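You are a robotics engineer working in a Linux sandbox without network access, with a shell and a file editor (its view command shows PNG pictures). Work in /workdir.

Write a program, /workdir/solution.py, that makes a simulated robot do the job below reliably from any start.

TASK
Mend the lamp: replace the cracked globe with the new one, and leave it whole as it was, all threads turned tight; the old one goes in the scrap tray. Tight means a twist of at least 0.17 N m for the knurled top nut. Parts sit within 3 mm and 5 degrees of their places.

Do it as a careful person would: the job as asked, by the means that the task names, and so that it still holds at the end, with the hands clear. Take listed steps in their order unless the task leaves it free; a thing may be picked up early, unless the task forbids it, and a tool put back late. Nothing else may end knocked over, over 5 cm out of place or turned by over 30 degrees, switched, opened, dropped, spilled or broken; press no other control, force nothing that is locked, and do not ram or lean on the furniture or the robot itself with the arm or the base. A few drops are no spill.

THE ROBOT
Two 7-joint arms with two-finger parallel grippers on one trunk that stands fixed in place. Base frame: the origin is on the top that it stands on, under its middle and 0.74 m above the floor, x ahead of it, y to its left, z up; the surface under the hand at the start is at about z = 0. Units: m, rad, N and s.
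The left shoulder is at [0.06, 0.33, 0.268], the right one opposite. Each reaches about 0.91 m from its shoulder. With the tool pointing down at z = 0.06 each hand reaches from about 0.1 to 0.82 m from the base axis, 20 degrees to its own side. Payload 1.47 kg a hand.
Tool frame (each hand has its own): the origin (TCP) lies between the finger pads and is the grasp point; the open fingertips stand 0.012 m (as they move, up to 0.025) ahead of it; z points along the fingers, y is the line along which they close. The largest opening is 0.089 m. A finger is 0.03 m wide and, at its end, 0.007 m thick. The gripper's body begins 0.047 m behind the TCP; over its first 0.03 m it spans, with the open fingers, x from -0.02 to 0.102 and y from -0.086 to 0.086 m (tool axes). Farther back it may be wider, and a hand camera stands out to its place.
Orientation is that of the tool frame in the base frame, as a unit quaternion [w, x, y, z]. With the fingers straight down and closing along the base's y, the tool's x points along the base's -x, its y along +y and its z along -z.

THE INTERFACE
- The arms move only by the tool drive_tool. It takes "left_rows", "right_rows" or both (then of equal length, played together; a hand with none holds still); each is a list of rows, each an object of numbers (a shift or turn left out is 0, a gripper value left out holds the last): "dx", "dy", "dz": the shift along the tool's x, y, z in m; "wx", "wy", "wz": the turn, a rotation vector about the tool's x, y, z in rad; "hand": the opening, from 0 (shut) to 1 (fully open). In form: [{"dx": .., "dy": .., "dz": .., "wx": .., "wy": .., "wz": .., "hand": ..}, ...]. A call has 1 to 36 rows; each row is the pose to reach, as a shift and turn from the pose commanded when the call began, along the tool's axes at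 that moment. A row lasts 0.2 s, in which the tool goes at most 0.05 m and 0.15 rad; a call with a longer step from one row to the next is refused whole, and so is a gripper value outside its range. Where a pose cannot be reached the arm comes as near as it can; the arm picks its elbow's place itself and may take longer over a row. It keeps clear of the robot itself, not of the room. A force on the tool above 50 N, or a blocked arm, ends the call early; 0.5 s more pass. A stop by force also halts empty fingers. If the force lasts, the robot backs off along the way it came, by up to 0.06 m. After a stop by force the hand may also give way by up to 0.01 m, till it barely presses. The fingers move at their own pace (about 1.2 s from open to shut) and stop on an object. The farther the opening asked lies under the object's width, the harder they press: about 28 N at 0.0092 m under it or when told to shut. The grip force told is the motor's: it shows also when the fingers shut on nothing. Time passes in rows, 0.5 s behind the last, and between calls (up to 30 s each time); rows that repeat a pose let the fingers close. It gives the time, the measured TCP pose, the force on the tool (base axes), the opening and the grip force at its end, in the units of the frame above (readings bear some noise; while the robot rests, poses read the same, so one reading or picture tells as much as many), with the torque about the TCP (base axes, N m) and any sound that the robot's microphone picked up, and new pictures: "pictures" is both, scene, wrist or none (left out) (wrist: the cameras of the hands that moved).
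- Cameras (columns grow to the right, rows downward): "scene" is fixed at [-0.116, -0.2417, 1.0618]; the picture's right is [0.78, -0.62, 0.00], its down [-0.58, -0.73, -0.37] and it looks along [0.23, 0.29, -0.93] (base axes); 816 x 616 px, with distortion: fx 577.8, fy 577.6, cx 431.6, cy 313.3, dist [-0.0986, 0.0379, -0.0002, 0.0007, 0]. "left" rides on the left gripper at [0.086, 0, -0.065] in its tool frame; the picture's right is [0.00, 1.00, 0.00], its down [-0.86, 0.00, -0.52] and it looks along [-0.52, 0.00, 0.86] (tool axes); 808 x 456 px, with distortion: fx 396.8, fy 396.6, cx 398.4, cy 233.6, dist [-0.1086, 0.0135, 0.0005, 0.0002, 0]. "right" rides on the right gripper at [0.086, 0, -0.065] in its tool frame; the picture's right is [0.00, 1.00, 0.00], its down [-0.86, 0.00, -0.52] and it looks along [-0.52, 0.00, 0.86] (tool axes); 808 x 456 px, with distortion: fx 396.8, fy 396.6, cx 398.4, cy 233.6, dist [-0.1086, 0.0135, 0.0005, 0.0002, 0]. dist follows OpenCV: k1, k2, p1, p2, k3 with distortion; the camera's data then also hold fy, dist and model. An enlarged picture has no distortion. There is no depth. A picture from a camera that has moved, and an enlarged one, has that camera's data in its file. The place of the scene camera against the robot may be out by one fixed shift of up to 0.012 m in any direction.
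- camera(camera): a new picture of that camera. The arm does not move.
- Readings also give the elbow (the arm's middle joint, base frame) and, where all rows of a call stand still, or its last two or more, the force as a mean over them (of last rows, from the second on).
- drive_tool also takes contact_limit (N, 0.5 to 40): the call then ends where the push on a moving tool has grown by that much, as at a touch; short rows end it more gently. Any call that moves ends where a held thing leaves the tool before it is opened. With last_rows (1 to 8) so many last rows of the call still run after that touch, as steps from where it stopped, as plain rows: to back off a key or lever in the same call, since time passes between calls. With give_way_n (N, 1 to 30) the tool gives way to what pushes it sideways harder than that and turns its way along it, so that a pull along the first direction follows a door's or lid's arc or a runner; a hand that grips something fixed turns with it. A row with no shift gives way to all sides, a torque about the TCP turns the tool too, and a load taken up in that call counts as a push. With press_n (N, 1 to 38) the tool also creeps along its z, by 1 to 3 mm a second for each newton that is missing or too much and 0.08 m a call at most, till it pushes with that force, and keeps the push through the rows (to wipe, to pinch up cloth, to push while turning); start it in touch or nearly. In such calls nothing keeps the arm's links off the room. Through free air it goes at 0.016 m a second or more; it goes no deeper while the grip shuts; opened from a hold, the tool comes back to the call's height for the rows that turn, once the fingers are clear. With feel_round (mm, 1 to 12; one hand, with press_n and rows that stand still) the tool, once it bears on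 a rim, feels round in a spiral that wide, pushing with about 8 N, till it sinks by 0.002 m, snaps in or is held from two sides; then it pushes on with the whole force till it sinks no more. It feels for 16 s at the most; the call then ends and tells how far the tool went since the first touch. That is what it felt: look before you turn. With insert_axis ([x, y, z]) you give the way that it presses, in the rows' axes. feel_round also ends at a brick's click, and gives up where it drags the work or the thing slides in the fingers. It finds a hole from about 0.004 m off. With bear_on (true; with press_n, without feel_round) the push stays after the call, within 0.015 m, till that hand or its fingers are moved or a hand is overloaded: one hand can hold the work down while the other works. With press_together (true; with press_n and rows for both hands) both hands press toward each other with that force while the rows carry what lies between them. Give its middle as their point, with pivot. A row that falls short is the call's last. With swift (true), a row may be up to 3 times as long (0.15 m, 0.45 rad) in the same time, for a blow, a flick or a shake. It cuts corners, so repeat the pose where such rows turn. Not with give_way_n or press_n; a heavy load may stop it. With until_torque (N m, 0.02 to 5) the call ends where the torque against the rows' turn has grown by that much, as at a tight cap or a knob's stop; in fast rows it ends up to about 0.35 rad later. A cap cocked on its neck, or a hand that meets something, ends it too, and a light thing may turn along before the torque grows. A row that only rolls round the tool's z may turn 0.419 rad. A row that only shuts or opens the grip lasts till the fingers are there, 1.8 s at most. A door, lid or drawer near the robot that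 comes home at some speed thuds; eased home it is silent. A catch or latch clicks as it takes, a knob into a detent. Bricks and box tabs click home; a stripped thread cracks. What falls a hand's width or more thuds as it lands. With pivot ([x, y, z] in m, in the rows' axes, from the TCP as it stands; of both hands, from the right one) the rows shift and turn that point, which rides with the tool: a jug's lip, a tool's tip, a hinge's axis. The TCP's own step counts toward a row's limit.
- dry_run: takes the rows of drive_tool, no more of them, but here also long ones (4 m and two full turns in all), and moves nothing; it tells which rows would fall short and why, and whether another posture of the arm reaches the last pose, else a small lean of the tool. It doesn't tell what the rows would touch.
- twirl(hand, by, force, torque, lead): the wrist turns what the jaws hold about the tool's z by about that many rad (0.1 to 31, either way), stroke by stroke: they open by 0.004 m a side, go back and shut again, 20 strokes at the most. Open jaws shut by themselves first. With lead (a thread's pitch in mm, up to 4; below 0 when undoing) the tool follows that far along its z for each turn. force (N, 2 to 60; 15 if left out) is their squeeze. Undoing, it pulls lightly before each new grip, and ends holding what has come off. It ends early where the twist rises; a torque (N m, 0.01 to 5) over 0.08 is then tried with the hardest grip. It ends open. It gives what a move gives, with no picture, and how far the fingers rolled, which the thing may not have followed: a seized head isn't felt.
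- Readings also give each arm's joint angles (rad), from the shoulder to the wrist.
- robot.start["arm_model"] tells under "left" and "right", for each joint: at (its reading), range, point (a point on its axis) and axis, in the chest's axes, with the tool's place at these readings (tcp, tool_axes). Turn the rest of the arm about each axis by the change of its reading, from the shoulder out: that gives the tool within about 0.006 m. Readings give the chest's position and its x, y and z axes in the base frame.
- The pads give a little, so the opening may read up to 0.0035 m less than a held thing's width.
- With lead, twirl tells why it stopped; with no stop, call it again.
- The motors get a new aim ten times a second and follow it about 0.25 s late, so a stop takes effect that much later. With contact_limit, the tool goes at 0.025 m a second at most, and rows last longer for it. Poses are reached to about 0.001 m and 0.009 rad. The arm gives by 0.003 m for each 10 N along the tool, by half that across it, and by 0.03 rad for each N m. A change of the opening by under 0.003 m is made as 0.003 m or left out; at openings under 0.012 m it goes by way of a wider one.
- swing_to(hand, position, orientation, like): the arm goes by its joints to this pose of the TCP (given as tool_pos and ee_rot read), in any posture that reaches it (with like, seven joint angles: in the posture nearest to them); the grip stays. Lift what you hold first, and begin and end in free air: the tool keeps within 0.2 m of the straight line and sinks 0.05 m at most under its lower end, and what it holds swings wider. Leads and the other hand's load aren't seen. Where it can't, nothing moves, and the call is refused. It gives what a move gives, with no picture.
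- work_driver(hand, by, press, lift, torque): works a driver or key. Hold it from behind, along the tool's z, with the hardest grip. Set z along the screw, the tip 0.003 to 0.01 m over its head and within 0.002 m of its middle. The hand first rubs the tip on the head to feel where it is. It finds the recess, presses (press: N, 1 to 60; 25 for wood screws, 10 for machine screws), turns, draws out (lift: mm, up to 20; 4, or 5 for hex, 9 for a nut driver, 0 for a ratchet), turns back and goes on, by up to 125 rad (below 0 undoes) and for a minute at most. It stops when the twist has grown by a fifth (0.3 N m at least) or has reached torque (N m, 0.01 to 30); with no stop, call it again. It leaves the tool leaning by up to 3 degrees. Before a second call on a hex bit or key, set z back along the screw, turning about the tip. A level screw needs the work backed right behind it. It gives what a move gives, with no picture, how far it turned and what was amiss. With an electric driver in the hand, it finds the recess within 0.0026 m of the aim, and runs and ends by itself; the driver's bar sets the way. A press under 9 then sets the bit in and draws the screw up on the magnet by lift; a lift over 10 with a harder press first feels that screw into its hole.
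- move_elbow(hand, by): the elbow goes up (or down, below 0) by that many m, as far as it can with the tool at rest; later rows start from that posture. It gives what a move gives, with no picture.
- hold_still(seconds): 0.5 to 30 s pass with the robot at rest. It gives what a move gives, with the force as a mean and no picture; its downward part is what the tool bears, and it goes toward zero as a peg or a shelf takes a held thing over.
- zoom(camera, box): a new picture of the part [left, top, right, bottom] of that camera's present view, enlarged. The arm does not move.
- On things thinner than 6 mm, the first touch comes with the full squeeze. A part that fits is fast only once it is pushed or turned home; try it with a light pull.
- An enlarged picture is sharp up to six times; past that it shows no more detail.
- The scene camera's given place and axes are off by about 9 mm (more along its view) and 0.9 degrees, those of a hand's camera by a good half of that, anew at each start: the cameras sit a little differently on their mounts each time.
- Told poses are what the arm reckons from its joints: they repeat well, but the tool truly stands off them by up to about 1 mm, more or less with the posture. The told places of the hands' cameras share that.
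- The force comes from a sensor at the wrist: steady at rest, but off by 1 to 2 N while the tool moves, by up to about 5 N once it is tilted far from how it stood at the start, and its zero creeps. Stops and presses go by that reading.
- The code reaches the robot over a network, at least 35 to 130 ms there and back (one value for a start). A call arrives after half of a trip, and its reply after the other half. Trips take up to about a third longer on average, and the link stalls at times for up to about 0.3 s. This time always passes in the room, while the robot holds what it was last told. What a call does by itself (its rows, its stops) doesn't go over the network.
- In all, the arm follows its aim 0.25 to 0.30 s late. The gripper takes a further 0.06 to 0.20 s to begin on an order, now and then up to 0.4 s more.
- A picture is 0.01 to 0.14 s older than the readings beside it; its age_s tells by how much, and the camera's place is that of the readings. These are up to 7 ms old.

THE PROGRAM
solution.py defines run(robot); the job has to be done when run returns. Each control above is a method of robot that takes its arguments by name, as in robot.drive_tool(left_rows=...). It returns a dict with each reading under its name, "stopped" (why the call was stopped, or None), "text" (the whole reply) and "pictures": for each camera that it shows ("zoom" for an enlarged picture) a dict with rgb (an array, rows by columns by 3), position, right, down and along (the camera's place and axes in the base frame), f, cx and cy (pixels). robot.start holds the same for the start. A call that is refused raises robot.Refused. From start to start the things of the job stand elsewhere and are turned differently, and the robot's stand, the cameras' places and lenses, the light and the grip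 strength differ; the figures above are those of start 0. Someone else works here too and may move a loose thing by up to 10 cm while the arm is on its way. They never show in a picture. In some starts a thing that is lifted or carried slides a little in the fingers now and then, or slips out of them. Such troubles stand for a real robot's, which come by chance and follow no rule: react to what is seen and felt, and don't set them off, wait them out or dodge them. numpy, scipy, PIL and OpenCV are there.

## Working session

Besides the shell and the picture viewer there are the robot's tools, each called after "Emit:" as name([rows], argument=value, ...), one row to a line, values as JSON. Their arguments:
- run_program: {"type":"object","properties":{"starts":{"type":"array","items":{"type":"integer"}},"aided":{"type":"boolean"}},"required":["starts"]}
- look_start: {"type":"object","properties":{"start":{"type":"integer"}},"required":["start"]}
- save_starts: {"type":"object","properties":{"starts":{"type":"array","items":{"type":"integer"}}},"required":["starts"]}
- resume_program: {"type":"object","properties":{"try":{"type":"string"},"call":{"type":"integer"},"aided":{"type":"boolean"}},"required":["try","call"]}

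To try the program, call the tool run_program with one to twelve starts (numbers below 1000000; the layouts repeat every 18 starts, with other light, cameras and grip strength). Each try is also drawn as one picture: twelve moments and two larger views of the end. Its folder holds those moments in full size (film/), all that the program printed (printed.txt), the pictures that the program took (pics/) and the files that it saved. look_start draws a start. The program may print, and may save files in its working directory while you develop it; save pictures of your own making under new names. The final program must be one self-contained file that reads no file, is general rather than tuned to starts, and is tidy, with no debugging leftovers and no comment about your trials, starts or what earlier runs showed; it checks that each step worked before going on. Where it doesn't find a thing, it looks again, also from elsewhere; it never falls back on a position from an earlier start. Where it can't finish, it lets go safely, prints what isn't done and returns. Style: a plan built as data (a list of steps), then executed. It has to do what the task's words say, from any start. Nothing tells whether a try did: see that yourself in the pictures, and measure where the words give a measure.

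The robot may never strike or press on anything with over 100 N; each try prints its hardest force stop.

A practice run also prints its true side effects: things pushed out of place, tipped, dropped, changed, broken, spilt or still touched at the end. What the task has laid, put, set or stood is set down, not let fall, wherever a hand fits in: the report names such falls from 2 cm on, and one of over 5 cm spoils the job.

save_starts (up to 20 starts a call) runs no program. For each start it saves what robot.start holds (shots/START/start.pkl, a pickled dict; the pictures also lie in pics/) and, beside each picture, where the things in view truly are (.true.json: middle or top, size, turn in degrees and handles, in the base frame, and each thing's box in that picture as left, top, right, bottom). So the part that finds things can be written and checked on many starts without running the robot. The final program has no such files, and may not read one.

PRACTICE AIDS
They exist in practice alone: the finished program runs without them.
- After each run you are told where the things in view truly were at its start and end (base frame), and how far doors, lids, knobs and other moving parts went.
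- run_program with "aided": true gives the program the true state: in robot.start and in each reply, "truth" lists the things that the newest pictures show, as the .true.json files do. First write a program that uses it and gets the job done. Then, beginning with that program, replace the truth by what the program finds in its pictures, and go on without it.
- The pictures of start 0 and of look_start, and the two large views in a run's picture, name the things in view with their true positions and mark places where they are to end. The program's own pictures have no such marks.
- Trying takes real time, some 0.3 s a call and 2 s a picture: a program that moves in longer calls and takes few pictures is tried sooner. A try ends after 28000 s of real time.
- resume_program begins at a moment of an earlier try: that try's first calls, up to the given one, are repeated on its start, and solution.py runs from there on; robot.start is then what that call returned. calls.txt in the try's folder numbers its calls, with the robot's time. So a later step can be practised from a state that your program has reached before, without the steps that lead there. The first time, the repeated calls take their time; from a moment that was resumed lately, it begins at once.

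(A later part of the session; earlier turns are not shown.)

```bash
cd /workdir && cat src/c_vision.py src/d_search.py src/e_chain.py src/f_room.py
```

```text
# ---------------------------------------------------------------- pictures

def colour_maps(rgb):
    """For each colour of the job, how surely each pixel has it (0 to 1), judged against the bench's wood."""
    red, green, blue = np.log(cv2.GaussianBlur(rgb, (0, 0), 0.8) + 4).transpose(2, 0, 1)
    a, b = red - green, blue - green
    wood = np.array([0.125, -0.17, np.log(110)])
    for spread in (0.09, 0.06, 0.06):
        near = (np.hypot(a - wood[0], b - wood[1]) < spread) & (green > np.log(55))
        if near.mean() > 0.02:
            wood = np.array([np.median(x[near]) for x in (a, b, green)])
    a, b, light = a - wood[0], b - wood[1], green - wood[2]
    cool, tint = 0.8 * b - 0.6 * a, 0.8 * a + 0.6 * b
    tint = cv2.GaussianBlur(tint.astype(np.float32), (0, 0), 0.8)
    grey = ramp(abs(tint + 0.01), 0.08, 0.04)
    maps = {
        WOOD: ramp(cool - 0.08 * light, 0.11, 0.07) * ramp(cool, -0.30, -0.20) * ramp(abs(tint), 0.06, 0.035),
        GREEN: ramp(tint, -0.10, -0.18) * ramp(cool, 0.10, 0.18),
        BRASS: ramp(tint, -0.03, -0.055) * ramp(abs(tint + 0.03 - 0.43 * cool), 0.10, 0.06) * ramp(cool, 0.05, 0.0),
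        SLATE: grey * ramp(cool, 0.14, 0.20) * ramp(light, -1.9, -1.5) * ramp(light, 0.25, 0.05),
        GLASS: ramp(abs(tint + 0.2 * cool), 0.032, 0.016) * ramp(cool, 0.06, 0.11) * ramp(light, 0.06, 0.16),
        AMBER: ramp(cool, -0.04, -0.12) * ramp(light, -0.1, -0.3) * ramp(tint, 0.08, 0.04),
        BLUE: grey * ramp(cool, 0.22, 0.27) * ramp(cool, 0.46, 0.40),
        STEEL: grey * ramp(cool, 0.08, 0.14) * ramp(light, -0.2, 0.1),
    }
    return {colour: share.astype(np.float32) for colour, share in maps.items()}


class View:
    """A picture freed of distortion, with the camera's place and a mask of where the room shows in it."""

    def __init__(self, picture, mount=None):
        rgb = np.asarray(picture['rgb'], np.float32)
        lens = np.array([[picture['f'], 0, picture['cx']], [0, picture.get('fy', picture['f']), picture['cy']],
                         [0, 0, 1.0]])
        self.size = (rgb.shape[1] + 60, rgb.shape[0] + 30)
        self.f, self.centre = picture['f'], np.array([picture['cx'] + 30, picture['cy'] + 15])
        plain = np.array([[self.f, 0, self.centre[0]], [0, self.f, self.centre[1]], [0, 0, 1.0]])
        dist = np.array(picture.get('dist', [0] * 5), float)
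        source = cv2.initUndistortRectifyMap(lens, dist, None, plain, self.size, cv2.CV_32FC1)
        inside = cv2.remap(np.ones(rgb.shape[:2], np.uint8), *source, cv2.INTER_NEAREST)
        self.clear, self.roomy = cv2.erode(inside, np.ones((5, 5), np.uint8)), np.ones_like(inside)
        rgb = np.maximum(cv2.remap(rgb, *source, cv2.INTER_CUBIC), 0)
        self.colours, self.tones = colour_maps(rgb), np.sqrt(rgb + 4)
        self.told_eye = np.array(picture['position'], float)
        told_axes = np.array([picture[key] for key in ('right', 'down', 'along')], float).T
        self.told_axes = Rotation.from_matrix(told_axes).as_matrix()
        self.remount(mount)

    def remount(self, mount):
        """Corrects the told place by a shift and a turn in the camera's axes, if these are known."""
        self.doubt, mount = (0.02, np.zeros(6)) if mount is None else (0.004, mount)
        self.eye = self.told_eye + self.told_axes @ mount[:3]
        self.axes = self.told_axes @ turned(mount[3:])

    def depth(self, points):
        return (points - self.eye) @ self.axes[:, 2]

    def pixels(self, points):
        local = (points - self.eye) @ self.axes
        return self.centre + self.f * local[..., :2] / np.maximum(local[..., 2:], 0.01)

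    def place(self, pixels, height):
        """Where the rays through these pixels come to that height."""
        flat = (np.asarray(pixels, float) - self.centre) / self.f
        way = np.concatenate([flat, np.ones(flat.shape[:-1] + (1,))], -1) @ self.axes.T
        return self.eye + way * (height - self.eye[2]) / np.minimum(way[..., 2:], -1e-3)

    def sample(self, image, pixels):
        flat = np.clip(pixels, -9, 3000).astype(np.float32).reshape(-1, pixels.shape[-2], 2)
        return cv2.remap(image, flat, None, cv2.INTER_LINEAR).reshape(pixels.shape[:-1] + image.shape[2:])

    def fill(self, image, points, value, corner=0, zoom=1):
        pixels = (np.clip(self.pixels(points), -9000, 9000) - corner) * zoom
        cv2.fillConvexPoly(image, cv2.convexHull(np.round(pixels * 8).astype(np.int32)), int(value), shift=3)

    def cover_balls(self, centres, radii, within=np.inf):
        """Marks where the robot shows; only what is nearer than within hides the things looked for."""
        for centre, radius, depth in zip(centres, radii, self.depth(centres)):
            if depth > radius:
                outline = centre + radius * CIRCLE @ frame_of(unit(centre - self.eye))[:, :2].T
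                self.fill(self.clear if depth < within else self.roomy, outline, 0)

    def cover_body(self, body):
        for _, points in body.patches():
            self.fill(self.clear, body.middle + 1.1 * (points - body.middle), 0)

    def cover_fingers(self, tcp, axes, width, margin):
        tip, inner = fingertip(width) + margin, width / 2 - margin / 2
        finger = [(inner, tip), (inner + 0.009 + margin, tip), (inner + 0.015 + margin, tip - 0.016),
                  (inner + 0.024 + margin, tip - 0.05), (inner, tip - 0.05)]
        lever = [(inner + 0.004, tip - 0.042), (inner + 0.026 + margin, tip - 0.034), (0.086, -0.05), (0.012, -0.05)]
        for side, corners in itertools.product((-1, 1), (finger, lever)):
            points = [(x * (0.015 + margin), side * y, z) for x in (-1, 1) for y, z in corners]
            self.fill(self.clear, tcp + np.array(points) @ axes.T, 0)


def edge_offsets(view, body, others, reach):
    """Follows the body's lines in the view: their points, normals in the picture, offsets there, and weights."""
    points, tangents, outward, colours = body.edges(view.eye)
    pixels = view.pixels(points)
    keep = view.sample(view.clear, pixels[None])[0] > 0
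    for other in [body] + others:
        keep[keep] = ~other.hides(points[keep], view.eye)
    points, pixels, colours = points[keep], pixels[keep], colours[keep]
    if len(points) == 0:
        return points, pixels, np.zeros(0), np.zeros(0)
    along = unit(view.pixels(points + 1e-4 * tangents[keep]) - pixels + 1e-9)
    normal = along[:, ::-1] * [1, -1]
    normal *= np.sign(np.sum(normal * (view.pixels(points + 0.01 * outward[keep]) - pixels), 1, keepdims=True) + 1e-9)
    step = max(0.5, reach / 12)
    run = np.arange(-20, 21) * step
    grid = pixels[:, None, None] + normal[:, None, None] * run[:, None, None] \
        + along[:, None, None] * np.array([-1.5, 0, 1.5])[:, None]
    if reach > 3:
        share = np.zeros(grid.shape[:2])
        for colour in set(colours):
            share[colours == colour] = view.sample(view.colours[colour], grid[colours == colour]).mean(2)
        strength = ndimage.correlate1d(share, np.r_[np.ones(6), 0, -np.ones(6)] / 6, axis=1)
    else:
        tones = view.sample(view.tones, grid).mean(2)
        slope = ndimage.gaussian_filter1d(tones, 1.5, axis=1, order=1) / step
        hue = slope - slope.mean(2, keepdims=True)
        strength = np.sqrt(np.sum(slope ** 2 + 8 * hue ** 2, 2)) / 1.5
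    usable = ndimage.minimum_filter1d(view.sample(view.clear, grid).min(2), 5, axis=1)
    best = 1 + np.argmax((strength * usable * np.exp(-0.5 * (run / reach) ** 2))[:, 1:-1], 1)
    low, top, high = (strength[np.arange(len(best)), best + k] for k in (-1, 0, 1))
    offset = run[best] + step * np.clip((high - low) / (2 * np.maximum(2 * top - low - high, 1e-6)), -1, 1)
    return points, normal, offset, ramp(top, 0.15, 0.6) * usable[np.arange(len(best)), best]


def fit(views, body, slack, others=(), reaches=(8, 5, 2.5, 2, 1.5), mount=None, axes=np.eye(3)):
    """Fits a body's lines to the views; slack says how far it may shift along and turn about the axes.
    With a mount, that is fitted too. Returns the body, the mount and the share of its lines that were found."""
    prior = np.r_[np.maximum(slack, 1e-6), np.array([0.007] * 3 + [0.008] * 3) * (1e-5 if mount is None else 1),
                  np.full(3 * len(views), 0.0004 if len(views) > 1 else 1e-6)]
    state = np.zeros(len(prior))
    if mount is not None:
        state[6:12] = mount
    for reach in reaches:
        rows, offsets, weights = [], [], []
        for k, view in enumerate(views):
            if mount is not None:
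                view.remount(state[6:12])
            posed = body.moved(axes @ (state[:3] + state[12 + 3 * k:15 + 3 * k]), axes @ state[3:6])
            points, normal, offset, weight = edge_offsets(view, posed, list(others), reach)
            local = (points - view.eye) @ view.axes
            pull = view.f / local[:, 2:] * np.c_[normal, -np.sum(normal * local[:, :2], 1) / local[:, 2]]
            row = np.zeros((len(points), len(prior)))
            row[:, :3] = row[:, 12 + 3 * k:15 + 3 * k] = pull @ view.axes.T @ axes
            row[:, 3:6] = np.cross((points - posed.middle) @ axes, row[:, :3])
            row[:, 6:9], row[:, 9:12] = -pull, np.cross(pull, local)
            rows.append(row), offsets.append(offset), weights.append(weight)
        rows, offsets, weights = (np.concatenate(x) for x in (rows, offsets, weights))
        change = np.zeros(len(prior))
        for scale in np.array([1.0, 0.6, 0.4, 0.3, 0.3]) * reach:
            trust = weights / (1 + ((offsets - rows @ change) / scale) ** 2) ** 2 / (1.5 + scale) ** 2
            change = np.linalg.solve(rows.T * trust @ rows + np.diag(prior ** -2.0),
                                     rows.T * trust @ offsets - state / prior ** 2)
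        state += change
    found = np.sum((weights > 0.3) & (abs(offsets - rows @ change) < 1.0)) / max(len(offsets), 25)
    return body.moved(axes @ state[:3], axes @ state[3:6]), state[6:12], found

def likeness(view, body, shifts):
    """How well the body, shifted by each of these, matches the view's colours, and how much of it would show.
    It has to stand out from the bench or the tray, so that the pictures on the leaflet do not match."""
    depth, middle, pixels = view.depth(body.middle), view.pixels(body.middle), view.pixels(body.middle + shifts)
    if depth < body.height / 2 + 0.03:
        return np.zeros((2, len(shifts)))
    span = view.f * body.radius / depth
    left, top, right, bottom = np.clip(np.r_[pixels.min(0) - span, pixels.max(0) + span], 0, 2000).astype(int)
    if view.colours[body.colour][top:bottom, left:right].sum() < 0.25 * span ** 2:
        return np.zeros(len(shifts)), view.sample(view.clear, pixels[None])[0]
    places, patches = pixels - middle, list(body.patches())
    pixels = np.clip(view.pixels(np.vstack([points for _, points in patches])), -500, 1400)
    low, high = pixels.min(0), pixels.max(0) + 1
    zoom = min(1.0, 36 / min(high - low))
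    corner, pad = low - 7 / zoom, np.ceil(abs(places).max(0) * zoom).astype(int) + 1
    size = np.ceil((high - low) * zoom).astype(int) + 15
    drawing = np.full(size[::-1], -1, np.int16)
    for colour, points in patches:
        view.fill(drawing, points, colour, corner, zoom)
    if body.hollow:
        ends = np.zeros((2,) + drawing.shape, np.uint8)
        for end, ring in zip(ends, body.mouths()):
            view.fill(end, ring, 1, corner, zoom)
        drawing[ends.all(0)] = -1
    window = np.array([[zoom, 0, pad[0] - corner[0] * zoom], [0, zoom, pad[1] - corner[1] * zoom]])

    def cut(image):
        return cv2.warpAffine(image, window, tuple(size + 2 * pad))

    def total(image, mask):
        return view.sample(cv2.matchTemplate(image, mask.astype(np.float32), cv2.TM_CCORR), (places * zoom + pad)[None])[0]

    def band(mask):
        return cv2.dilate(mask, cv2.getStructuringElement(cv2.MORPH_ELLIPSE, (11, 11))) - mask

    def share(image, mask):
        return total(image * clear, mask) / (total(clear, mask) + 1)

    clear, score, weight = cut(view.clear).astype(np.float32), 0, 1e-6
    for colour in set(np.unique(drawing)) - {-1}:
        within, has = (drawing == colour).astype(np.uint8), cut(view.colours[colour])
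        root = np.sqrt(np.maximum(total(clear, within), 0))
        score, weight = score + root * (share(has, within) - share(has, band(within))), weight + root
    whole = (drawing >= 0).astype(np.uint8)
    on_ground = ramp(share(cut(np.maximum(view.colours[WOOD], view.colours[BLUE])), band(whole)), 0.1, 0.4)
    return on_ground * score / weight, np.maximum(total(clear, whole), 0) / whole.sum()


def search(views, bodies, reach):
    """Slides each body over the bench, as far as reach; returns the best matches as (score, body), best first."""
    step = 0.003 if reach < 0.2 else 0.006
    count = int(np.ceil(reach / 0.06 - 0.5)) * 2 + 1
    cells = int(0.06 / step)
    run = (np.arange(cells) - (cells - 1) / 2) * step
    shifts = np.array([(x, y, 0) for x in run for y in run])
    found = []
    for body in bodies:
        total, weight = np.zeros((2, count * cells, count * cells))
        for view in views:
            score, shown = np.zeros((2,) + total.shape)
            for i, j in itertools.product(range(count), repeat=2):
                tile = np.s_[i * cells:(i + 1) * cells, j * cells:(j + 1) * cells]
                there = body.moved(np.array([i - count // 2, j - count // 2, 0]) * 0.06)
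                score[tile], shown[tile] = (x.reshape(cells, cells) for x in likeness(view, there, shifts))
            score *= shown
            if len(views) > 1:
                score, shown = (0.1 * x + 0.9 * ndimage.maximum_filter(x, 1 + 2 * int(view.doubt / step))
                                for x in (score, shown))
            total, weight = total + score, weight + shown
        score = total / (0.6 * weight + 0.4 * np.maximum(weight, 1.2))
        peaks = np.argwhere((score == ndimage.maximum_filter(score, int(0.05 / step))) & (score > 0.1))
        found += [(score[i, j], body.moved(np.r_[(np.array([i, j]) - (len(score) - 1) / 2) * step, 0]))
                  for i, j in peaks]
    return sorted(found, key=lambda match: -match[0])


# ---------------------------------------------------------------- the arm's build

def balls(a, b, radius):
    """Balls (x, y, z, radius) that fill a capsule."""
    count = int(np.ceil(np.linalg.norm(np.subtract(b, a)) / max(0.9 * radius, 0.012))) + 1
    return np.c_[np.linspace(a, b, count), np.full(count, radius)]


# Capsules of the right arm with all joints at zero, from its base: (link, end, end, radius). The left is its mirror.
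LINKS = [(0, (0, 0, .03), (0, 0, .16), .057), (1, (0, 0, .21), (0, 0, .268), .052),
         (2, (0, .078, .268), (0, .078, .38), .05), (2, (0, .03, .385), (0, 0, .45), .05),
         (3, (.015, 0, .5), (.052, 0, .56), .048), (4, (.052, -.058, .56), (-.025, -.058, .645), .045),
         (4, (-.025, 0, .65), (-.025, 0, .77), .043), (5, (-.025, -.03, .8), (-.025, -.06, .84), .035),
         (5, (-.025, -.055, .87), (-.025, -.055, .905), .038), (6, (-.025, 0, .903), (-.06, 0, .903), .044),
         (6, (-.101, 0, .89), (-.101, 0, .99), .043)]
# The gripper's body, knuckles, side box and camera, in the tool frame.
GRIPPER = np.vstack([balls((0, -.022, -.115), (0, .022, -.115), .036), balls((0, -.028, -.08), (0, .028, -.08), .03),
                     balls((0, -.066, -.06), (0, .066, -.06), .021), balls((-.04, 0, -.12), (-.04, 0, -.095), .023),
                     balls((.055, 0, -.087), (.088, 0, -.072), .019)])
MAST = np.vstack([balls((0, 0, .02), (0, 0, .06), .047), balls((.04, 0, .1), (-.08, 0, .1), .032),
                  balls((0, 0, .13), (-.115, 0, .55), .024), balls((-.12, 0, .58), (-.16, 0, .78), .035),
                  balls((-.138, -.02, .85), (-.138, .02, .85), .048)])


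def finger_balls(width):
    tip = fingertip(width)
    return np.array([(x, side * (width / 2 + out), tip - back, radius) for side in (-1, 1) for x in (-0.008, 0.008)
                     for out, back, radius in ((0.004, 0.008, 0.008), (0.007, 0.024, 0.01), (0.012, 0.043, 0.014))])


def body_balls(body):
    """Balls that about fill a small body."""
    radius = min(0.45 * body.radius, body.height / 2)
    heights = np.linspace(radius, body.height - radius, 3)
    centres = body.rings([body.radius - 0.8 * radius] * 3, heights)[:, ::3].reshape(-1, 3)
    return np.c_[centres, np.full(len(centres), radius)]


class Chain:
    """One arm's kinematics, for many postures at a time."""

    def __init__(self, start, side):
        model = start['arm_model'][side]
        chest, origin = np.array(start['chest axes'], float).T, np.array(start['chest position'], float)
        self.at, self.limits = np.array(model['at'], float), np.array(model['range'], float).T
        self.points, self.axes = np.array(model['point']) @ chest.T + origin, unit(np.array(model['axis']) @ chest.T)
        self.tcp, self.tool = chest @ model['tcp'] + origin, chest @ np.array(model['tool_axes']).T
        self.base, self.sense = self.points[0] * [1, 1, 0], np.sign(self.axes[0, 2])
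        self.skews = np.cross(np.eye(3), self.axes[:, None])
        turns, shifts = self.frames(np.zeros((1, 7)))
        parts = [(link, balls(a, b, radius)) for link, a, b, radius in LINKS]
        self.link = np.concatenate([[link] * len(part) for link, part in parts])
        self.balls = np.vstack([part for _, part in parts])
        placed = self.balls[:, :3] * [1, self.sense, 1] + self.base - shifts[0, self.link]
        self.balls[:, :3] = np.einsum('bji,bj->bi', turns[0, self.link], placed)

    def frames(self, q):
        """Turn and shift of each link from where it stood in the model."""
        angle = (q - self.at)[..., None, None]
        own = np.eye(3) + np.sin(angle) * self.skews + (1 - np.cos(angle)) * (self.skews @ self.skews)
        turns, shifts = [np.tile(np.eye(3), (len(q), 1, 1))], [np.zeros((len(q), 3))]
        for i, point in enumerate(self.points):
            turns.append(turns[-1] @ own[:, i])
            shifts.append(shifts[-1] + (turns[-2] - turns[-1]) @ point)
        return np.stack(turns, 1), np.stack(shifts, 1)

    def pose(self, q):
        turns, shifts = self.frames(q)
        return turns[:, 7] @ self.tcp + shifts[:, 7], turns[:, 7] @ self.tool

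    def bulk(self, q, extra):
        """Centres, radii and links of the balls of the arm, the gripper (link 7) and the extra ones (tool frame, link 8)."""
        turns, shifts = self.frames(q)
        hand = np.vstack([GRIPPER, extra])
        points = np.vstack([self.balls[:, :3], self.tcp + hand[:, :3] @ self.tool.T])
        link = np.r_[self.link, [7] * len(GRIPPER), [8] * len(extra)]
        centres = np.einsum('nbij,bj->nbi', turns[:, np.minimum(link, 7)], points) + shifts[:, np.minimum(link, 7)]
        return centres, np.r_[self.balls[:, 3], hand[:, 3]], link

    def motion(self, q):
        """The tool's place and axes, and how each joint shifts and turns it (turns weighed by 0.3 m)."""
        turns, shifts = self.frames(q)
        tcp, tool = turns[:, 7] @ self.tcp + shifts[:, 7], turns[:, 7] @ self.tool
        spins = np.einsum('njab,jb->nja', turns[:, :7], self.axes)
        levers = tcp[:, None] - np.einsum('njab,jb->nja', turns[:, :7], self.points) - shifts[:, :7]
        return tcp, tool, np.concatenate([np.cross(spins, levers), 0.3 * spins], 2)

    def solve(self, q, position, axes, rounds=5, any_roll=False):
        """Moves the postures to a tool pose by the least joint motion; returns them and which have got there."""
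        for _ in range(rounds + 1):
            tcp, tool, rates = self.motion(q)
            if any_roll:
                twist = np.cross(tool[..., 2], axes[..., 2])
            else:
                twist = Rotation.from_matrix(axes @ tool.transpose(0, 2, 1)).as_rotvec()
            miss = np.c_[position - tcp, 0.3 * twist]
            step = (rates @ np.linalg.solve(rates.transpose(0, 2, 1) @ rates + 1e-4 * np.eye(6), miss[..., None]))[..., 0]
            q = np.clip(q + step / np.maximum(1, abs(step).max(1, keepdims=True) / 0.5), *self.limits)
        return q, (np.linalg.norm(miss, axis=1) < 5e-4) & (np.sum(tool[..., 2] * axes[..., 2], -1) > 0.9)

    def upright(self, places, swivel=0.0):
        """Plain postures that point the tool down at these places, with the elbow up and swivelled that far."""
        q = np.tile([0, -0.3, swivel, 2, 0, 1.3, 0], (len(places), 1))
        q[:, 0] = self.sense * np.arctan2(*(places - self.base).T[1::-1]) - swivel
        return self.solve(q, places, DOWNWARD, rounds=12, any_roll=True)[0]

# ---------------------------------------------------------------- the room

CELL = 0.015
GRID = np.stack(np.meshgrid(*(np.arange(low, high, CELL) for low, high in ((-0.7, 1.1), (-1.2, 1.2), (0, 0.31))),
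                            indexing='ij'), -1)


def field_at(field, points):
    index = np.moveaxis(points[..., :field.ndim] - GRID[0, 0, 0, :field.ndim], -1, 0) / CELL
    return ndimage.map_coordinates(field, index, order=1, mode='nearest')


def hull_of(points):
    """The cells of the ground that lie in the convex hull of the points."""
    index = np.round((points[:, 1::-1] - GRID[0, 0, 0, 1::-1]) / CELL).astype(np.int32)
    return cv2.fillConvexPoly(np.zeros(GRID.shape[:2], np.uint8), cv2.convexHull(index), 1) > 0


class Room:
    """What the pictures tell of the space over the bench: a ray that ends on wood has met nothing on its way.
    Walls are of wood too, so the ground is trusted only near the things, the places and the robot's points."""

    def __init__(self, views, things, places, robot):
        free, barred = np.zeros((2,) + GRID.shape[:3], bool)
        for view in views:
            wood, clear = (view.colours[WOOD] > 0.5).astype(np.uint8), view.clear * view.roomy
            wood = cv2.morphologyEx(wood, cv2.MORPH_CLOSE, np.ones((7, 7), np.uint8)) * clear
            unknown = np.ones_like(wood)
            for thing in things:
                for _, points in thing.patches():
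                    view.fill(unknown, points, 0)
            pixels, depth = view.pixels(GRID), view.depth(GRID)
            doubt = np.where(depth > 0.05, view.doubt * view.f / np.maximum(depth, 0.05), np.inf)
            inward = [view.sample(cv2.distanceTransform(mask, cv2.DIST_L2, 3), pixels)
                      for mask in (wood, clear - wood, unknown)]
            free |= inward[0] > 0.4 * doubt
            barred |= (inward[1] > 2) & (inward[2] > 1.5 * doubt)
        trusted = np.vstack([places] + [thing.foot for thing in things])
        beyond = [ndimage.distance_transform_edt(~hull_of(x)) * CELL for x in (trusted, np.vstack([trusted, robot]))]
        self.trust = np.maximum(0.16 - beyond[0], 0.08 - beyond[1])
        self.bare = ndimage.distance_transform_edt(free[..., 0]) * CELL - CELL / 2
        bench = hull_of(np.vstack([GRID[self.bare > 0.04][:, 0], trusted]))
        clutter = barred & ~free
        clutter &= ndimage.binary_opening(clutter[..., 0] & bench, np.ones((3, 3)))[..., None]
        clutter[0, 0, 0] = True
        self.clutter = (ndimage.distance_transform_edt(~clutter) - ndimage.distance_transform_edt(clutter)) * CELL

    def may_lie(self, place):
        """Whether a part could have come to lie there: not in clutter, nor far beyond the trusted ground."""
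        clutter, ground = self.gaps(place[None])
        return clutter[0] > -0.01 and ground[0] > -0.2

    def gaps(self, points):
        """How far these points are from the clutter, and from the end of the trusted ground."""
        clutter = field_at(self.clutter, points) + np.maximum(points[..., 2] - GRID[0, 0, -1, 2], 0)
        return clutter, field_at(self.trust, points)
```

```bash
cd /workdir && cat src/g_route.py src/h_arm.py
```

```text
# ---------------------------------------------------------------- planning (costs are in seconds)

AWKWARD, BLOCKED = 150.0, 1000.0
TRAVEL_HEIGHT, SLANT_HEIGHT, RUN_IN = 0.34, 0.29, 0.07
OWN_ROOM, ELBOW_ROOM = 0.21, 0.035  # taken to be free round an arm's base; kept free between the arms


def strain(gap, margin=0.05):
    return 20 * np.maximum(1 - gap / margin, 0) ** 2


def duration(a, b):
    move = abs(a - b)
    return move.max(-1) + 0.4 * move[..., :6].sum(-1)


def ball_gap(centres, radii, others, other_radii):
    """The least gap between two sets of balls, for each posture."""
    square = np.sum(centres ** 2, -1)[..., None] + np.sum(others ** 2, -1)[..., None, :] \
        - 2 * centres @ np.swapaxes(others, -1, -2)
    return (np.sqrt(np.maximum(square, 0)) - radii[:, None] - other_radii).min((-1, -2))


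class Planner:
    """Finds postures and routes for one arm with what it holds (extra: balls in the tool frame).
    Of the rest of the robot, the fixed balls bar the way, and the yielding ones make way at a cost."""

    def __init__(self, chain, extra, room, things, fixed, yielding, shunned):
        self.chain, self.extra, self.room, self.things = chain, extra, room, things
        self.fixed, self.yielding, self.shunned = fixed, yielding, np.reshape(shunned, (-1, 7))

    def crowding(self, q, target=None):
        """What it costs to be in these postures. With a target, the hand may touch that thing, its fingers the bench."""
        centres, radii, link = self.chain.bulk(q, self.extra)
        moving, wary = link >= 2, (link >= 2) & ((link < 8) | (target is None))
        fixed, yielding = (ball_gap(centres[:, moving], radii[moving], x[:, :3], x[:, 3]) for x in (self.fixed, self.yielding))
        gaps = [fixed, (centres[:, wary, 2] - radii[wary]).min(1)]
        for outer, inner in ((link >= 7, link <= 3), ((link == 5) | (link == 6), link <= 2)):
            gaps.append(ball_gap(centres[:, outer], radii[outer], centres[:, inner], radii[inner]))
        for name, thing in self.things.items():
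            which = moving & (link < 7) if name == target else moving
            gaps.append((thing.gaps(centres[:, which]) - radii[which]).min(1))
        gap = np.min(gaps, 0)
        clutter, ground = self.room.gaps(centres[:, moving])
        ground = np.maximum(ground, OWN_ROOM - apart(centres[:, moving], self.chain.base))
        clutter, ground = ((x - radii[moving]).min(1) for x in (clutter, ground))
        return BLOCKED * (gap < 0.004) + strain(gap) + strain(clutter) \
            + np.interp(ground, (-0.3, -0.02, 0.03), (60, 22, 0)) + 12 * ramp(yielding, ELBOW_ROOM + 0.02, ELBOW_ROOM)

    def awkwardness(self, q):
        """The cost of working near joint limits, near full stretch, or as in a posture that has failed."""
        spare = np.minimum(q - self.chain.limits[0], self.chain.limits[1] - q).min(1)
        agility = np.linalg.svd(self.chain.motion(q)[2], compute_uv=False)[:, -1]
        return strain(spare, 0.45) + strain(agility, 0.11) + BLOCKED * (agility < 0.025) + self.ill_fame(q)

    def ill_fame(self, q):
        return 20 * np.sum(abs(q[:, None] - self.shunned).max(2) < 0.35, 1)

    def glide(self, q, position, turn=0 * UP, target=None):
        """Follows a straight move of the tool, with a turn, from these postures: its cost and the postures on the way."""
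        start, axes = self.chain.pose(q)
        count = int(np.ceil(max(np.linalg.norm(position - start, axis=1).max() / 0.06, abs(turn).max() / 0.5, 1)))
        steps, lost = [q], np.zeros(len(q), bool)
        for share in np.arange(1, count + 1) / count:
            q, reached = self.chain.solve(q, start + share * (position - start), axes @ turned(share * turn))
            steps.append(q)
            lost |= ~reached
        cost = np.max([self.crowding(step, target) + self.awkwardness(step) for step in steps], 0)
        return cost + BLOCKED * lost, np.stack(steps, 1)

    def stations(self, place, low, high, target=None, roll=0.0, aside=0.0):
        """Ways to work up and down over a place, with a roll at the low end and a step aside at the top.
        Returns their costs and their postures (station, step, joint), which run from the top down."""
        chain, bottom = self.chain, np.r_[place[:2], low]
        seeds = np.random.default_rng(0).uniform(*(0.7 * chain.limits + 0.3 * chain.limits.mean(0)), (160, 7))
        seeds[:, 0] = chain.sense * np.arctan2(*(bottom - chain.base)[1::-1])
        seeds[:60, 1:6] = [-0.3, 0, 2, 0, 1.3] + 0.5 * seeds[:60, 1:6] * [0, 1, 0, 0, 0]
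        q, reached = chain.solve(seeds, bottom, DOWNWARD, rounds=30, any_roll=True)
        reached &= (abs(q[:, 4]) < 1.4) & (q[:, 5] > 0)
        if not reached.any():
            return np.array([10 * BLOCKED]), chain.at[None, None]
        q = q[reached] * ([1] * 6 + [0])
        q = q[np.sort(np.unique(np.round(q / 0.3), axis=0, return_index=True)[1])]
        middles = np.arange(-6, 7) * 0.4 * (1 - abs(roll) / 5.5)
        q = (q[:, None] + np.outer(middles, np.eye(7)[6])).reshape(-1, 7)
        cost = self.crowding(q, target) + self.awkwardness(q) + 2 * abs(q[:, [2, 4]]).sum(1)
        q = q[np.argsort(cost)[:130]]
        if roll:
            q = self.glide(q, bottom, -roll / 2 * UP, target)[1][:, -1]
        cost, column = self.glide(q, np.r_[place[:2], high], target=target)
        rolling, sweep = self.glide(q, bottom, roll * UP, target)
        top, axes = chain.pose(column[:, -1])
        stepping, step = self.glide(column[:, -1], top - aside * axes[..., 0], target=target)
        cost = np.max([cost, rolling, stepping], 0) + 0.5 * abs(q[:, [2, 4]]).sum(1)
        return cost, np.concatenate([column[:, ::-1], sweep, step[:, -1:]], 1)

    def slanted_stations(self, positions, headings, slants, target, swivel):
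        """Ways to these poses: the hand comes to the top with its heading, leans there by its slant,
        goes straight down, and runs in along its fingers."""
        befores = positions - RUN_IN * facing(headings, slants)[..., 2]
        chain, tops, axes = self.chain, befores * [1, 1, 0] + SLANT_HEIGHT * UP, facing(headings, 0 * slants)
        q = chain.upright(tops, swivel)
        q[:, 6] = wrapped(q[:, 6] + np.sign(chain.axes[6] @ chain.tool[:, 2]) * roll_between(chain.pose(q)[1], axes))
        q, reached = chain.solve(q, tops, axes)
        cost, postures = self.glide(q, tops, np.outer(slants, SIDEWAYS), target)
        for places in (befores, positions):
            leg, steps = self.glide(postures[:, -1], places, target=target)
            cost, postures = np.maximum(cost, leg), np.concatenate([postures, steps], 1)
        return cost + BLOCKED * ~reached + abs(swivel), postures

    def hindrance(self, start, goals):
        """How much worse the direct way to each goal is than its ends; bounded, as there may be a way round."""
        ways = np.array([self.crowding(step) for step in np.linspace(start, goals, 9)])
        return np.minimum(ways.max(0) - ways[[0, -1]].max(0), 20)

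    def leg_costs(self, starts, goals):
        counts = np.ceil(duration(starts, goals) / 0.16).astype(int) + 1
        q = np.vstack([np.linspace(a, b, n + 2)[1:-1] for a, b, n in zip(starts, goals, counts)])
        cost = np.concatenate([self.crowding(chunk) for chunk in np.array_split(q, len(q) // 150 + 1)])
        lean = 1 + self.chain.pose(q)[1][:, 2, 2]
        cost += self.ill_fame(q) + 60 * lean + BLOCKED * (lean > 0.2)
        return np.array([leg.max() + 0.1 * leg.sum() for leg in np.split(cost, np.cumsum(counts)[:-1])]) \
            + duration(starts, goals) + 1

    def route(self, start, goal):
        """The cheapest way found from one posture to another, as its cost and the postures to go by."""
        best = self.leg_costs(start[None], goal[None])[0], [start, goal]
        fair = duration(start, goal) + 4 + 2 * self.crowding(np.array([start, goal])).max()
        for spread in (0.3, 0.7):
            if best[0] < fair + 20 * (spread > 0.5):
                break
            chance = np.random.default_rng(len(self.shunned))
            vias = start + np.outer(np.linspace(0, 1, 120), goal - start) + spread * chance.normal(size=(120, 7))
            places = self.chain.pose(vias)[0]
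            places[:, 2] = np.clip(places[:, 2], 0.4, 0.55)
            vias[::2] = self.chain.solve(vias[::2], places[::2], DOWNWARD, any_roll=True)[0]
            vias = np.clip(vias, self.chain.limits[0] + 0.15, self.chain.limits[1] - 0.15)
            detour = self.crowding(vias) + 0.5 * self.awkwardness(vias) + duration(start, vias) + duration(vias, goal)
            nodes = np.vstack([start, vias[np.argsort(detour)[:int(12 + 20 * spread)]], goal])
            costs, pairs = np.zeros((len(nodes), len(nodes))), np.triu_indices(len(nodes), 1)
            costs[pairs] = self.leg_costs(nodes[pairs[0]], nodes[pairs[1]])
            total, before = dijkstra(costs, directed=False, indices=len(nodes) - 1, return_predecessors=True)
            order = [0]
            while before[order[-1]] >= 0:
                order.append(before[order[-1]])
            if total[0] < best[0]:
                best = total[0], list(nodes[order])
        return best

# ---------------------------------------------------------------- an arm

FULL_OPENING = 0.089
GIVE = 0.0006  # how far the commanded pose lies beyond the tool for each newton of a press
ROW_KEYS = ('dx', 'dy', 'dz', 'wx', 'wy', 'wz')


class Slipped(Trouble):
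    """The shut fingers are empty."""


class Refusal(Trouble):
    """The robot would not make a move."""


class Arm:
    """Moves one arm, and keeps the name of the part it last shut on (gripped) and of the one it carries (load),
    with that one's body in the tool frame (held)."""

    def __init__(self, robot, readings, side):
        self.robot, self.readings, self.side = robot, readings, side
        self.chain = Chain(robot.start, side)
        self.aim, self.opening = self.pose, self.width
        self.gripped, self.load, self.held, self.shunned = None, None, None, []

    def reading(self, name):
        return np.array(self.readings[f'{self.side}_{name}'], float)

    @property
    def pose(self):
        return self.reading('tool_pos'), Rotation.from_quat(np.roll(self.reading('ee_rot'), -1)).as_matrix()

    @property
    def posture(self):
        return self.reading('joint angles')

    @property
    def width(self):
        return float(self.reading('grip_width'))

    @property
    def has_lost(self):
        return self.opening == 0 and self.width < PARTS[self.gripped].width - 0.006

    @property
    def holding(self):
        position, axes = self.pose
        return part_at(self.load, position + axes @ self.held.foot, axes @ self.held.axis)

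    def hold(self, name, body):
        position, axes = self.pose
        self.load, self.held = name, part_at(name, (body.foot - position) @ axes, body.axis @ axes)

    def extra_balls(self):
        return np.vstack([finger_balls(self.width)] + ([body_balls(self.held)] if self.load else []))

    def bulk(self):
        centres, radii, link = self.chain.bulk(self.posture[None], self.extra_balls())
        return np.c_[centres[0], radii], link

    def call(self, control, **arguments):
        """Makes a call and keeps track of the commanded pose (aim); tells whether a limit asked for ended it."""
        try:
            reply = getattr(self.robot, control)(**arguments)
        except self.robot.Refused as refusal:
            raise Refusal(f'the {self.side} arm refused a move: {refusal}')
        self.readings.update(reply)
        (position, axes), (wanted, wanted_axes), stopped = self.pose, self.aim, reply['stopped'] or ''
        if 'measured' in stopped:
            self.aim = self.pose
        elif stopped or 'press_n' in arguments:
            depth = GIVE * max(self.reading('ft_force')[2], 0) * ('press_n' in arguments)
            self.aim = np.r_[wanted[:2], position[2] - depth], wanted_axes @ turned(roll_between(wanted_axes, axes) * UP)
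        if self.has_lost:
            raise Slipped(f'the {self.gripped} is not in the fingers')
        if stopped and 'asked' not in stopped:
            raise Trouble(f'the {self.side} arm was stopped: {stopped}')
        return bool(stopped)

    def play(self, moves, **options):
        """Plays rows of shifts and turns from the commanded pose."""
        rows = [dict(zip(ROW_KEYS, map(float, move)), hand=self.opening / FULL_OPENING) for move in moves]
        position, axes = self.aim
        self.aim = position + axes @ moves[-1][:3], axes @ turned(moves[-1][3:])
        return self.call('drive_tool', **{f'{self.side}_rows': rows}, **options)

    def check_arrival(self):
        (position, axes), (wanted, wanted_axes) = self.pose, self.aim
        if np.linalg.norm(position - wanted) > 0.006 or np.linalg.norm(axes - wanted_axes) > 0.07:
            self.aim = self.pose
            self.shunned.append(self.posture)
            raise Trouble(f'the {self.side} arm fell short')
        if abs(position[2] - wanted[2]) > 0.0012:
            self.aim = np.r_[wanted[:2], position[2]], wanted_axes

    def drive(self, position, axes=None, step=0.04, **options):
        start, start_axes = self.aim
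        turn = Rotation.from_matrix(start_axes.T @ (start_axes if axes is None else axes)).as_rotvec()
        count = int(min(36, 1 + max(np.linalg.norm(position - start) / step, np.linalg.norm(turn) / 0.13)))
        stopped = self.play(np.outer(np.arange(1, count + 1) / count, np.r_[(position - start) @ start_axes, turn]),
                            **options)
        if not options:
            self.check_arrival()
        return stopped

    def rise_to(self, height, **options):
        return self.drive(np.r_[self.aim[0][:2], height], **options)

    def settle(self, position, axes):
        """Corrects the free hand if it measures far from the pose given."""
        if np.linalg.norm(self.pose[0] - position) > 0.0012 or np.linalg.norm(self.pose[1] - axes) > 0.025:
            self.aim = self.pose
            self.drive(position, axes)

    def roll(self, angle, advance=0.0, pauses=0, step=0.4, **options):
        """Rolls about the tool's z and advances along it, after some rows at rest."""
        shares = np.r_[np.zeros(pauses), np.linspace(0, 1, int(abs(angle) / step) + 2)[1:]]
        return self.play(np.outer(shares, [0, 0, advance, 0, 0, angle]), **options)

    def bear(self, force, turn=0.0):
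        """A small step that brings the force on the gripping tool toward the one given, with a roll."""
        shift = (self.reading('ft_force') - force) * GIVE * [0.2, 0.2, 0.6]
        shift -= 0.3 * shift[2] * unit((self.chain.base - self.aim[0]) * [1, 1, 0])
        self.play([np.r_[shift @ self.aim[1], 0, 0, turn]])

    def set_jaws(self, opening):
        self.opening = opening
        self.play(np.zeros((1, 6)))

    def shut_on(self, name):
        self.gripped = name
        self.set_jaws(0.0)
        if abs(self.width - PARTS[name].width) > 0.004:
            raise Trouble(f'the fingers did not shut well on the {name}')

    def swing(self, goal):
        """Goes by the joints, in pieces along which the tool neither strays nor sinks much."""
        line = np.linspace(self.posture, goal, 25)
        places, axes = self.chain.pose(line)
        first, longest = 0, len(line)
        while first < len(line) - 1:
            for last in range(min(first + longest, len(line) - 1), first, -1):
                piece = places[first:last + 1]
                stray = piece - np.linspace(piece[0], piece[-1], len(piece))
                if np.linalg.norm(stray, axis=1).max() < 0.12 and piece[:, 2].min() > piece[[0, -1], 2].min() - 0.03:
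                    break
            quaternion = np.roll(Rotation.from_matrix(axes[last]).as_quat(), 1)
            try:
                self.call('swing_to', hand=self.side, position=places[last].tolist(), orientation=quaternion.tolist(),
                          like=line[last].tolist())
            except Refusal:
                longest = (last - first) // 2
                if longest > 2:
                    continue
                self.shunned.append(line[last])
                raise
            self.aim, first = (places[last], axes[last]), last
            self.check_arrival()
            planned, taken = self.chain.bulk(np.array([line[last], self.posture]), finger_balls(self.width))[0]
            if np.linalg.norm(taken - planned, axis=1).max() > 0.05 or abs(self.posture - line[last]).max() > 1:
                raise Trouble(f'the {self.side} arm took another posture than planned')
```

```bash
cd /workdir && cat src/i_job.py
```

```text
# ---------------------------------------------------------------- the job

Station = namedtuple('Station', 'arm cost postures')
FIRST_FIT = (30, 20, 12, 8, 5, 2.5, 2, 1.5, 1.5)
ON_BENCH = np.array([0.01, 0.01, 0, 0, 0, 0])
LAID_OUT = ('lamp', 'tray', 'new globe')


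class Moved(Trouble):
    """A thing is not where it was thought to be, so the step is planned anew."""


class Workshop:
    """Knows where things are, looks at them, and brings a hand over them."""

    def __init__(self, robot):
        self.robot, self.readings = robot, dict(robot.start)
        self.arms = [Arm(robot, self.readings, side) for side in ('left', 'right')]
        self.first_places = [place for arm in self.arms for place in (arm.chain.base, arm.pose[0])]
        self.first_bulk = np.vstack([arm.bulk()[0][:, :3] for arm in self.arms])
        self.stack, self.things, self.mounts = ['cracked globe', 'shade', 'cowl', 'top nut'], {}, {}
        self.cameras = list(robot.start['pictures'])
        self.views = [self.look(camera, picture=robot.start['pictures'][camera]) for camera in self.cameras]
        self.room, self.astray, self.mirages = None, {}, []

    def other(self, arm):
        return self.arms[arm is self.arms[0]]

    def restack(self, stack):
        self.stack, self.things['lamp'] = stack, lamp_with(stack, self.things['lamp'].foot)

    # ---- looking

    def look(self, camera, focus=None, picture=None):
        view = View(picture or self.robot.camera(camera=camera)['pictures'][camera], self.mounts.get(camera))
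        within = np.inf if focus is None else view.depth(focus.middle)
        view.cover_balls(MAST[:, :3], MAST[:, 3], within)
        for arm in self.arms:
            bulk, link = arm.bulk()
            if arm.side == camera:
                view.cover_fingers(*arm.pose, arm.width, 0.002 if camera in self.mounts else 0.012)
                bulk = bulk[link < 5]
            view.cover_balls(bulk[:, :3], bulk[:, 3] + 0.004, within)
        return view

    def keep_views(self, camera, views):
        """Adds to the views that the room is mapped from, and corrects all by what is known of the cameras."""
        self.cameras, self.views = self.cameras + [camera] * len(views), self.views + views
        for camera, view in zip(self.cameras, self.views):
            view.remount(self.mounts.get(camera))

    def map_room(self):
        self.room = Room(self.views, self.things.values(), self.first_places, self.first_bulk)

    def rivals(self, name):
        """The things that take up places where that one cannot be; a part gone astray may lie in the tray."""
        return [thing for other, thing in self.things.items() if other != name and not (other == 'tray' and name in self.astray)]

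    def matches(self, name, views, centre, reach, least=0.2):
        """Places where the views show that thing, best first."""
        centre = centre * [1, 1, 0]
        if name == 'tray':
            bodies = [Tray(centre, yaw) for yaw in np.linspace(0, np.pi, 4 if reach > 0.3 else 10, endpoint=False)]
        else:
            bodies = [lamp_with(self.stack, centre) if name == 'lamp' else part_at(name, centre)]
        if name in self.astray:
            bodies += [part_lying(name, centre, np.pi / 2, heading) for heading in np.arange(4) * np.pi / 4]
        taken = [thing for thing in self.rivals(name) if thing.radius >= TANK.radius]
        return [body for score, body in search(views, bodies, reach) if score > least
                and all(apart(body.middle, other.foot) > 0.6 * other.radius + 0.7 * body.radius for other in taken)
                and all(apart(body.middle, mirage) > 0.035 for mirage in self.mirages)]

    def find(self, name, views):
        """Searches the whole bench for a thing, a lost part first where it was lost; tells whether the views show it.
        The room was mapped while the lamp was whole, so a part that seems to lie in clutter is only a picture."""
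        for centre, reach in [(self.astray.get(name), 0.2)] * (name in self.astray) + [(np.array([0.3, 0, 0]), 0.75)]:
            for body in self.matches(name, views, centre, reach, 0.3):
                if name not in self.astray or self.room.may_lie(body.middle):
                    self.things[name] = body
                    return True
        return False

    def mask_rivals(self, name, views):
        for view, thing in itertools.product(views, self.rivals(name)):
            view.cover_body(thing)
        return views

    def look_round(self, name, arm=None):
        """New views from all cameras, and all round that arm's hand, with the other things masked."""
        views = [self.look(camera) for camera in ('scene', 'left', 'right')]
        return self.mask_rivals(name, views + (self.look_about(arm, [arm.aim[0]] * 2) if arm else []))

    def look_about(self, arm, places, target=None):
        """Takes the hand to these places in turn, each time rolled to face a new way; returns its views from there."""
        planner, rolls, facings, views = self.planner(arm, alone=False), np.arange(-7, 8) * 0.35, [0.0], []
        for place in places:
            costs = [planner.glide(arm.posture[None], place, roll * UP, target)[0][0] for roll in rolls]
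            novelty = np.arccos(np.cos(np.subtract.outer(facings[-1] + rolls, facings))).min(1)
            roll = rolls[np.argmin(costs - 8 * novelty)]
            facings.append(facings[-1] + roll)
            arm.drive(place, arm.aim[1] @ turned(roll * UP))
            views.append(self.look(arm.side, self.things.get(target)))
        return views

    def hunt(self, name, views):
        """Searches for a thing in the views given, then from one lookout after another."""
        if self.find(name, views):
            return
        if self.room is None:
            self.map_room()
        hubs = [self.things[key].foot for key in dict.fromkeys((name, 'lamp')) if key in self.things]
        hubs = [self.astray.get(name)] * (name in self.astray) + hubs + [np.mean(self.first_places, 0)]
        for place in hubs + [hubs[0] + np.r_[0.22 * way, 0] for way in CIRCLE[::4]]:
            station = min((self.station(arm, place, 0.44, [0.45], None) for arm in self.arms), key=lambda s: s.cost)
            if station.cost < 40:
                self.travel(station)
                if self.find(name, self.look_round(name, station.arm)):
                    return
        raise Trouble(f'the {name} is nowhere to be seen')

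    def sight(self, arm, name, view=None):
        """Finds a thing under the hand exactly, looking again while it shifts; says so if it has moved far."""
        first = self.things[name]
        for _ in range(5):
            thought = self.things[name]
            view = view or self.look(arm.side, thought)
            seen = self.make_out(arm, name, view)
            if seen is None:
                self.rise(arm)
                if name in PARTS:
                    self.astray[name] = thought.foot
                else:
                    self.hunt(name, self.look_round(name))
                raise Moved(f'the {name} was not under the hand')
            self.things[name] = seen
            if arm.side not in self.mounts and name != 'tray' and apart(seen.foot, first.foot) < 0.06:
                self.calibrate(arm, name, view)
                raise Moved(f'the {arm.side} camera is set')
            if apart(seen.foot, first.foot) > 0.025:
                raise Moved(f'the {name} stands elsewhere')
            if apart(seen.foot, thought.foot) < (0.012 if name == 'tray' else 0.004):
                return view
            view = None
        raise Moved(f'the {name} does not stand still')

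    def make_out(self, arm, name, view):
        thought, hiding = self.things[name], [arm.holding] if arm.load else []
        if name == 'tray' or arm.side not in self.mounts:
            for body in hiding:
                view.cover_body(body)
            return next(iter(self.matches(name, [view], thought.foot, 0.15)), None)
        body, _, found = fit([view], thought, ON_BENCH, hiding, FIRST_FIT[2:])
        if found > 0.5:
            return body
        fits = [fit([view], match, ON_BENCH, hiding, FIRST_FIT[1:])
                for match in self.matches(name, [view], thought.foot, 0.15)[:3]]
        body, _, found = max(fits + [(body, None, found)], key=lambda result: result[2])
        return body if found > 0.3 else None

    def calibrate(self, arm, name, first_view):
        """Finds how the hand's camera is mounted, from looks at one thing with the hand rolled to and fro."""
        thing, top = self.things[name], arm.aim[0]
        low = np.r_[thing.foot[:2], max(thing.foot[2] + thing.height + 0.05, top[2] - 0.17)]
        views = [first_view] + self.look_about(arm, (low, top), name)
        thing, mount, found = fit(views, thing, 2 * ON_BENCH, (), FIRST_FIT, np.zeros(6))
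        if found < 0.3:
            raise Trouble(f'the {name} does not show clearly')
        self.things[name], self.mounts[arm.side] = thing, mount
        self.keep_views(arm.side, views)
        self.map_room()

    # ---- getting there

    def planner(self, arm, alone=True, extra=None):
        """A planner for the arm; alone, it reckons that the other arm will make way."""
        (bulk, link), base = self.other(arm).bulk(), self.other(arm).chain.base
        fixed = np.vstack([bulk[link < 2], balls(base + 0.3 * UP, base + 0.42 * UP, 0.06)]) if alone else bulk
        return Planner(arm.chain, arm.extra_balls() if extra is None else extra, self.room, self.things,
                       np.vstack([MAST, fixed]), bulk[link >= 2], arm.shunned)

    def station(self, arm, place, low, highs, target, rolls=(0.0,), extra=None, coming_from=None, aside=0.0):
        """The best way for an arm to work over a place; the first of the heights and rolls are the ones liked best."""
        planner, best = self.planner(arm, extra=extra), Station(arm, np.inf, None)
        posture = arm.posture if coming_from is None else coming_from
        for roll, high in itertools.product(rolls, highs):
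            makeshift = 12 * abs(roll - rolls[0]) + 60 * (highs[0] - high)
            if makeshift < best.cost - 8:
                costs, postures = planner.stations(place, low, high, target, roll, aside)
                costs += makeshift + duration(posture, postures[:, 0]) + planner.hindrance(posture, postures[:, 0])
                if costs.min() < best.cost:
                    best = Station(arm, costs.min(), postures[costs.argmin()])
        return best

    def slanted_station(self, arm, positions, headings, slants, penalties, target=None, extra=None):
        """The best way for an arm to come to any one of these poses."""
        planner, best = self.planner(arm, extra=extra), Station(arm, np.inf, None)
        for swivel in (0.0, -0.8, 0.8):
            costs, postures = planner.slanted_stations(positions, headings, slants, target, swivel)
            costs += penalties + duration(arm.posture, postures[:, 0])
            if costs.min() < best.cost:
                best = Station(arm, costs.min(), postures[costs.argmin()])
        return best

    def travel(self, station):
        """Brings the arm to the top of a station, the other arm making way if it has to."""
        arm, goal = station.arm, station.postures[0]
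        if station.cost >= BLOCKED:
            raise Trouble('the place is out of reach')
        cost, route = self.planner(arm).route(arm.posture, goal)
        try:
            if cost >= BLOCKED:
                raise Trouble('no clear way was found')
            needed = np.vstack([np.linspace(a, b, 8) for a, b in zip(route, route[1:])] + [station.postures])
            centres, radii, _ = arm.chain.bulk(needed, arm.extra_balls())
            self.make_way(self.other(arm), centres.reshape(-1, 3), np.tile(radii, len(needed)))
            for posture in route[1:]:
                arm.swing(posture)
        except Slipped:
            raise
        except Trouble:
            arm.shunned.append(goal)
            raise

    def make_way(self, arm, needed, needed_radii):
        def gap(postures, others=needed, other_radii=needed_radii, first_link=2):
            centres, radii, link = arm.chain.bulk(postures, arm.extra_balls())
            far = link >= first_link
            return np.array([ball_gap(row[far], radii[far], others, other_radii) for row in centres])

        present = gap(arm.posture[None])[0]
        if present > ELBOW_ROOM:
            return
        planner, chain = self.planner(arm, alone=False), arm.chain
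        bearing, reach, height = np.array(list(itertools.product(np.arange(-2.6, 2.7, 0.2), (0.28, 0.42), (0.4, 0.55)))).T
        postures = chain.upright(chain.base + np.c_[reach * np.cos(bearing), reach * np.sin(bearing), height])
        postures[:, 6] = np.clip(arm.posture[6], -2.3, 2.3)
        gaps = gap(postures)
        costs = planner.crowding(postures) + 2 * strain(gaps, 0.25) + BLOCKED * (gaps < 0.01) + duration(arm.posture, postures)
        over_things = np.array([np.r_[thing.foot[:2], z] for thing in self.things.values() for z in (0.42, 0.56)])
        costs += 15 * ramp(gap(postures, over_things, 0.1, 4), 0.1, 0)
        for k in np.argsort(costs)[:5]:
            if 0.01 < present > gaps[k] - 0.01:
                return
            cost, route = planner.route(arm.posture, postures[k])
            if max(cost, costs[k]) < BLOCKED:
                for posture in route[1:]:
                    arm.swing(posture)
                return
        raise Trouble(f'the {arm.side} arm cannot make way')

    def rise(self, arm):
        """Takes the hand straight up toward the height for travel, as far as it goes with ease.
        A slanted hand first backs out along its fingers, and is righted at the top."""
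        (place, axes), planner = arm.aim, self.planner(arm, alone=False)
        slanted = axes[2, 2] > -0.98
        if slanted and place[2] < 0.1:
            place = place - RUN_IN * axes[:, 2]
            arm.drive(place, step=0.02)
        heights = np.arange(TRAVEL_HEIGHT, place[2] - 0.005, -0.01)
        if len(heights) > 1:
            places = place + np.outer(heights - place[2], UP)
            postures = planner.glide(np.tile(arm.posture, (len(heights), 1)), places)[1][:, -1]
            heights = arm.chain.pose(postures)[0][:, 2]
            arm.rise_to(heights[np.argmin(planner.crowding(postures) + planner.awkwardness(postures) - 200 * heights)])
        if slanted:
            arm.drive(arm.aim[0], facing([np.arctan2(-axes[0, 1], axes[1, 1])], [0])[0])
```

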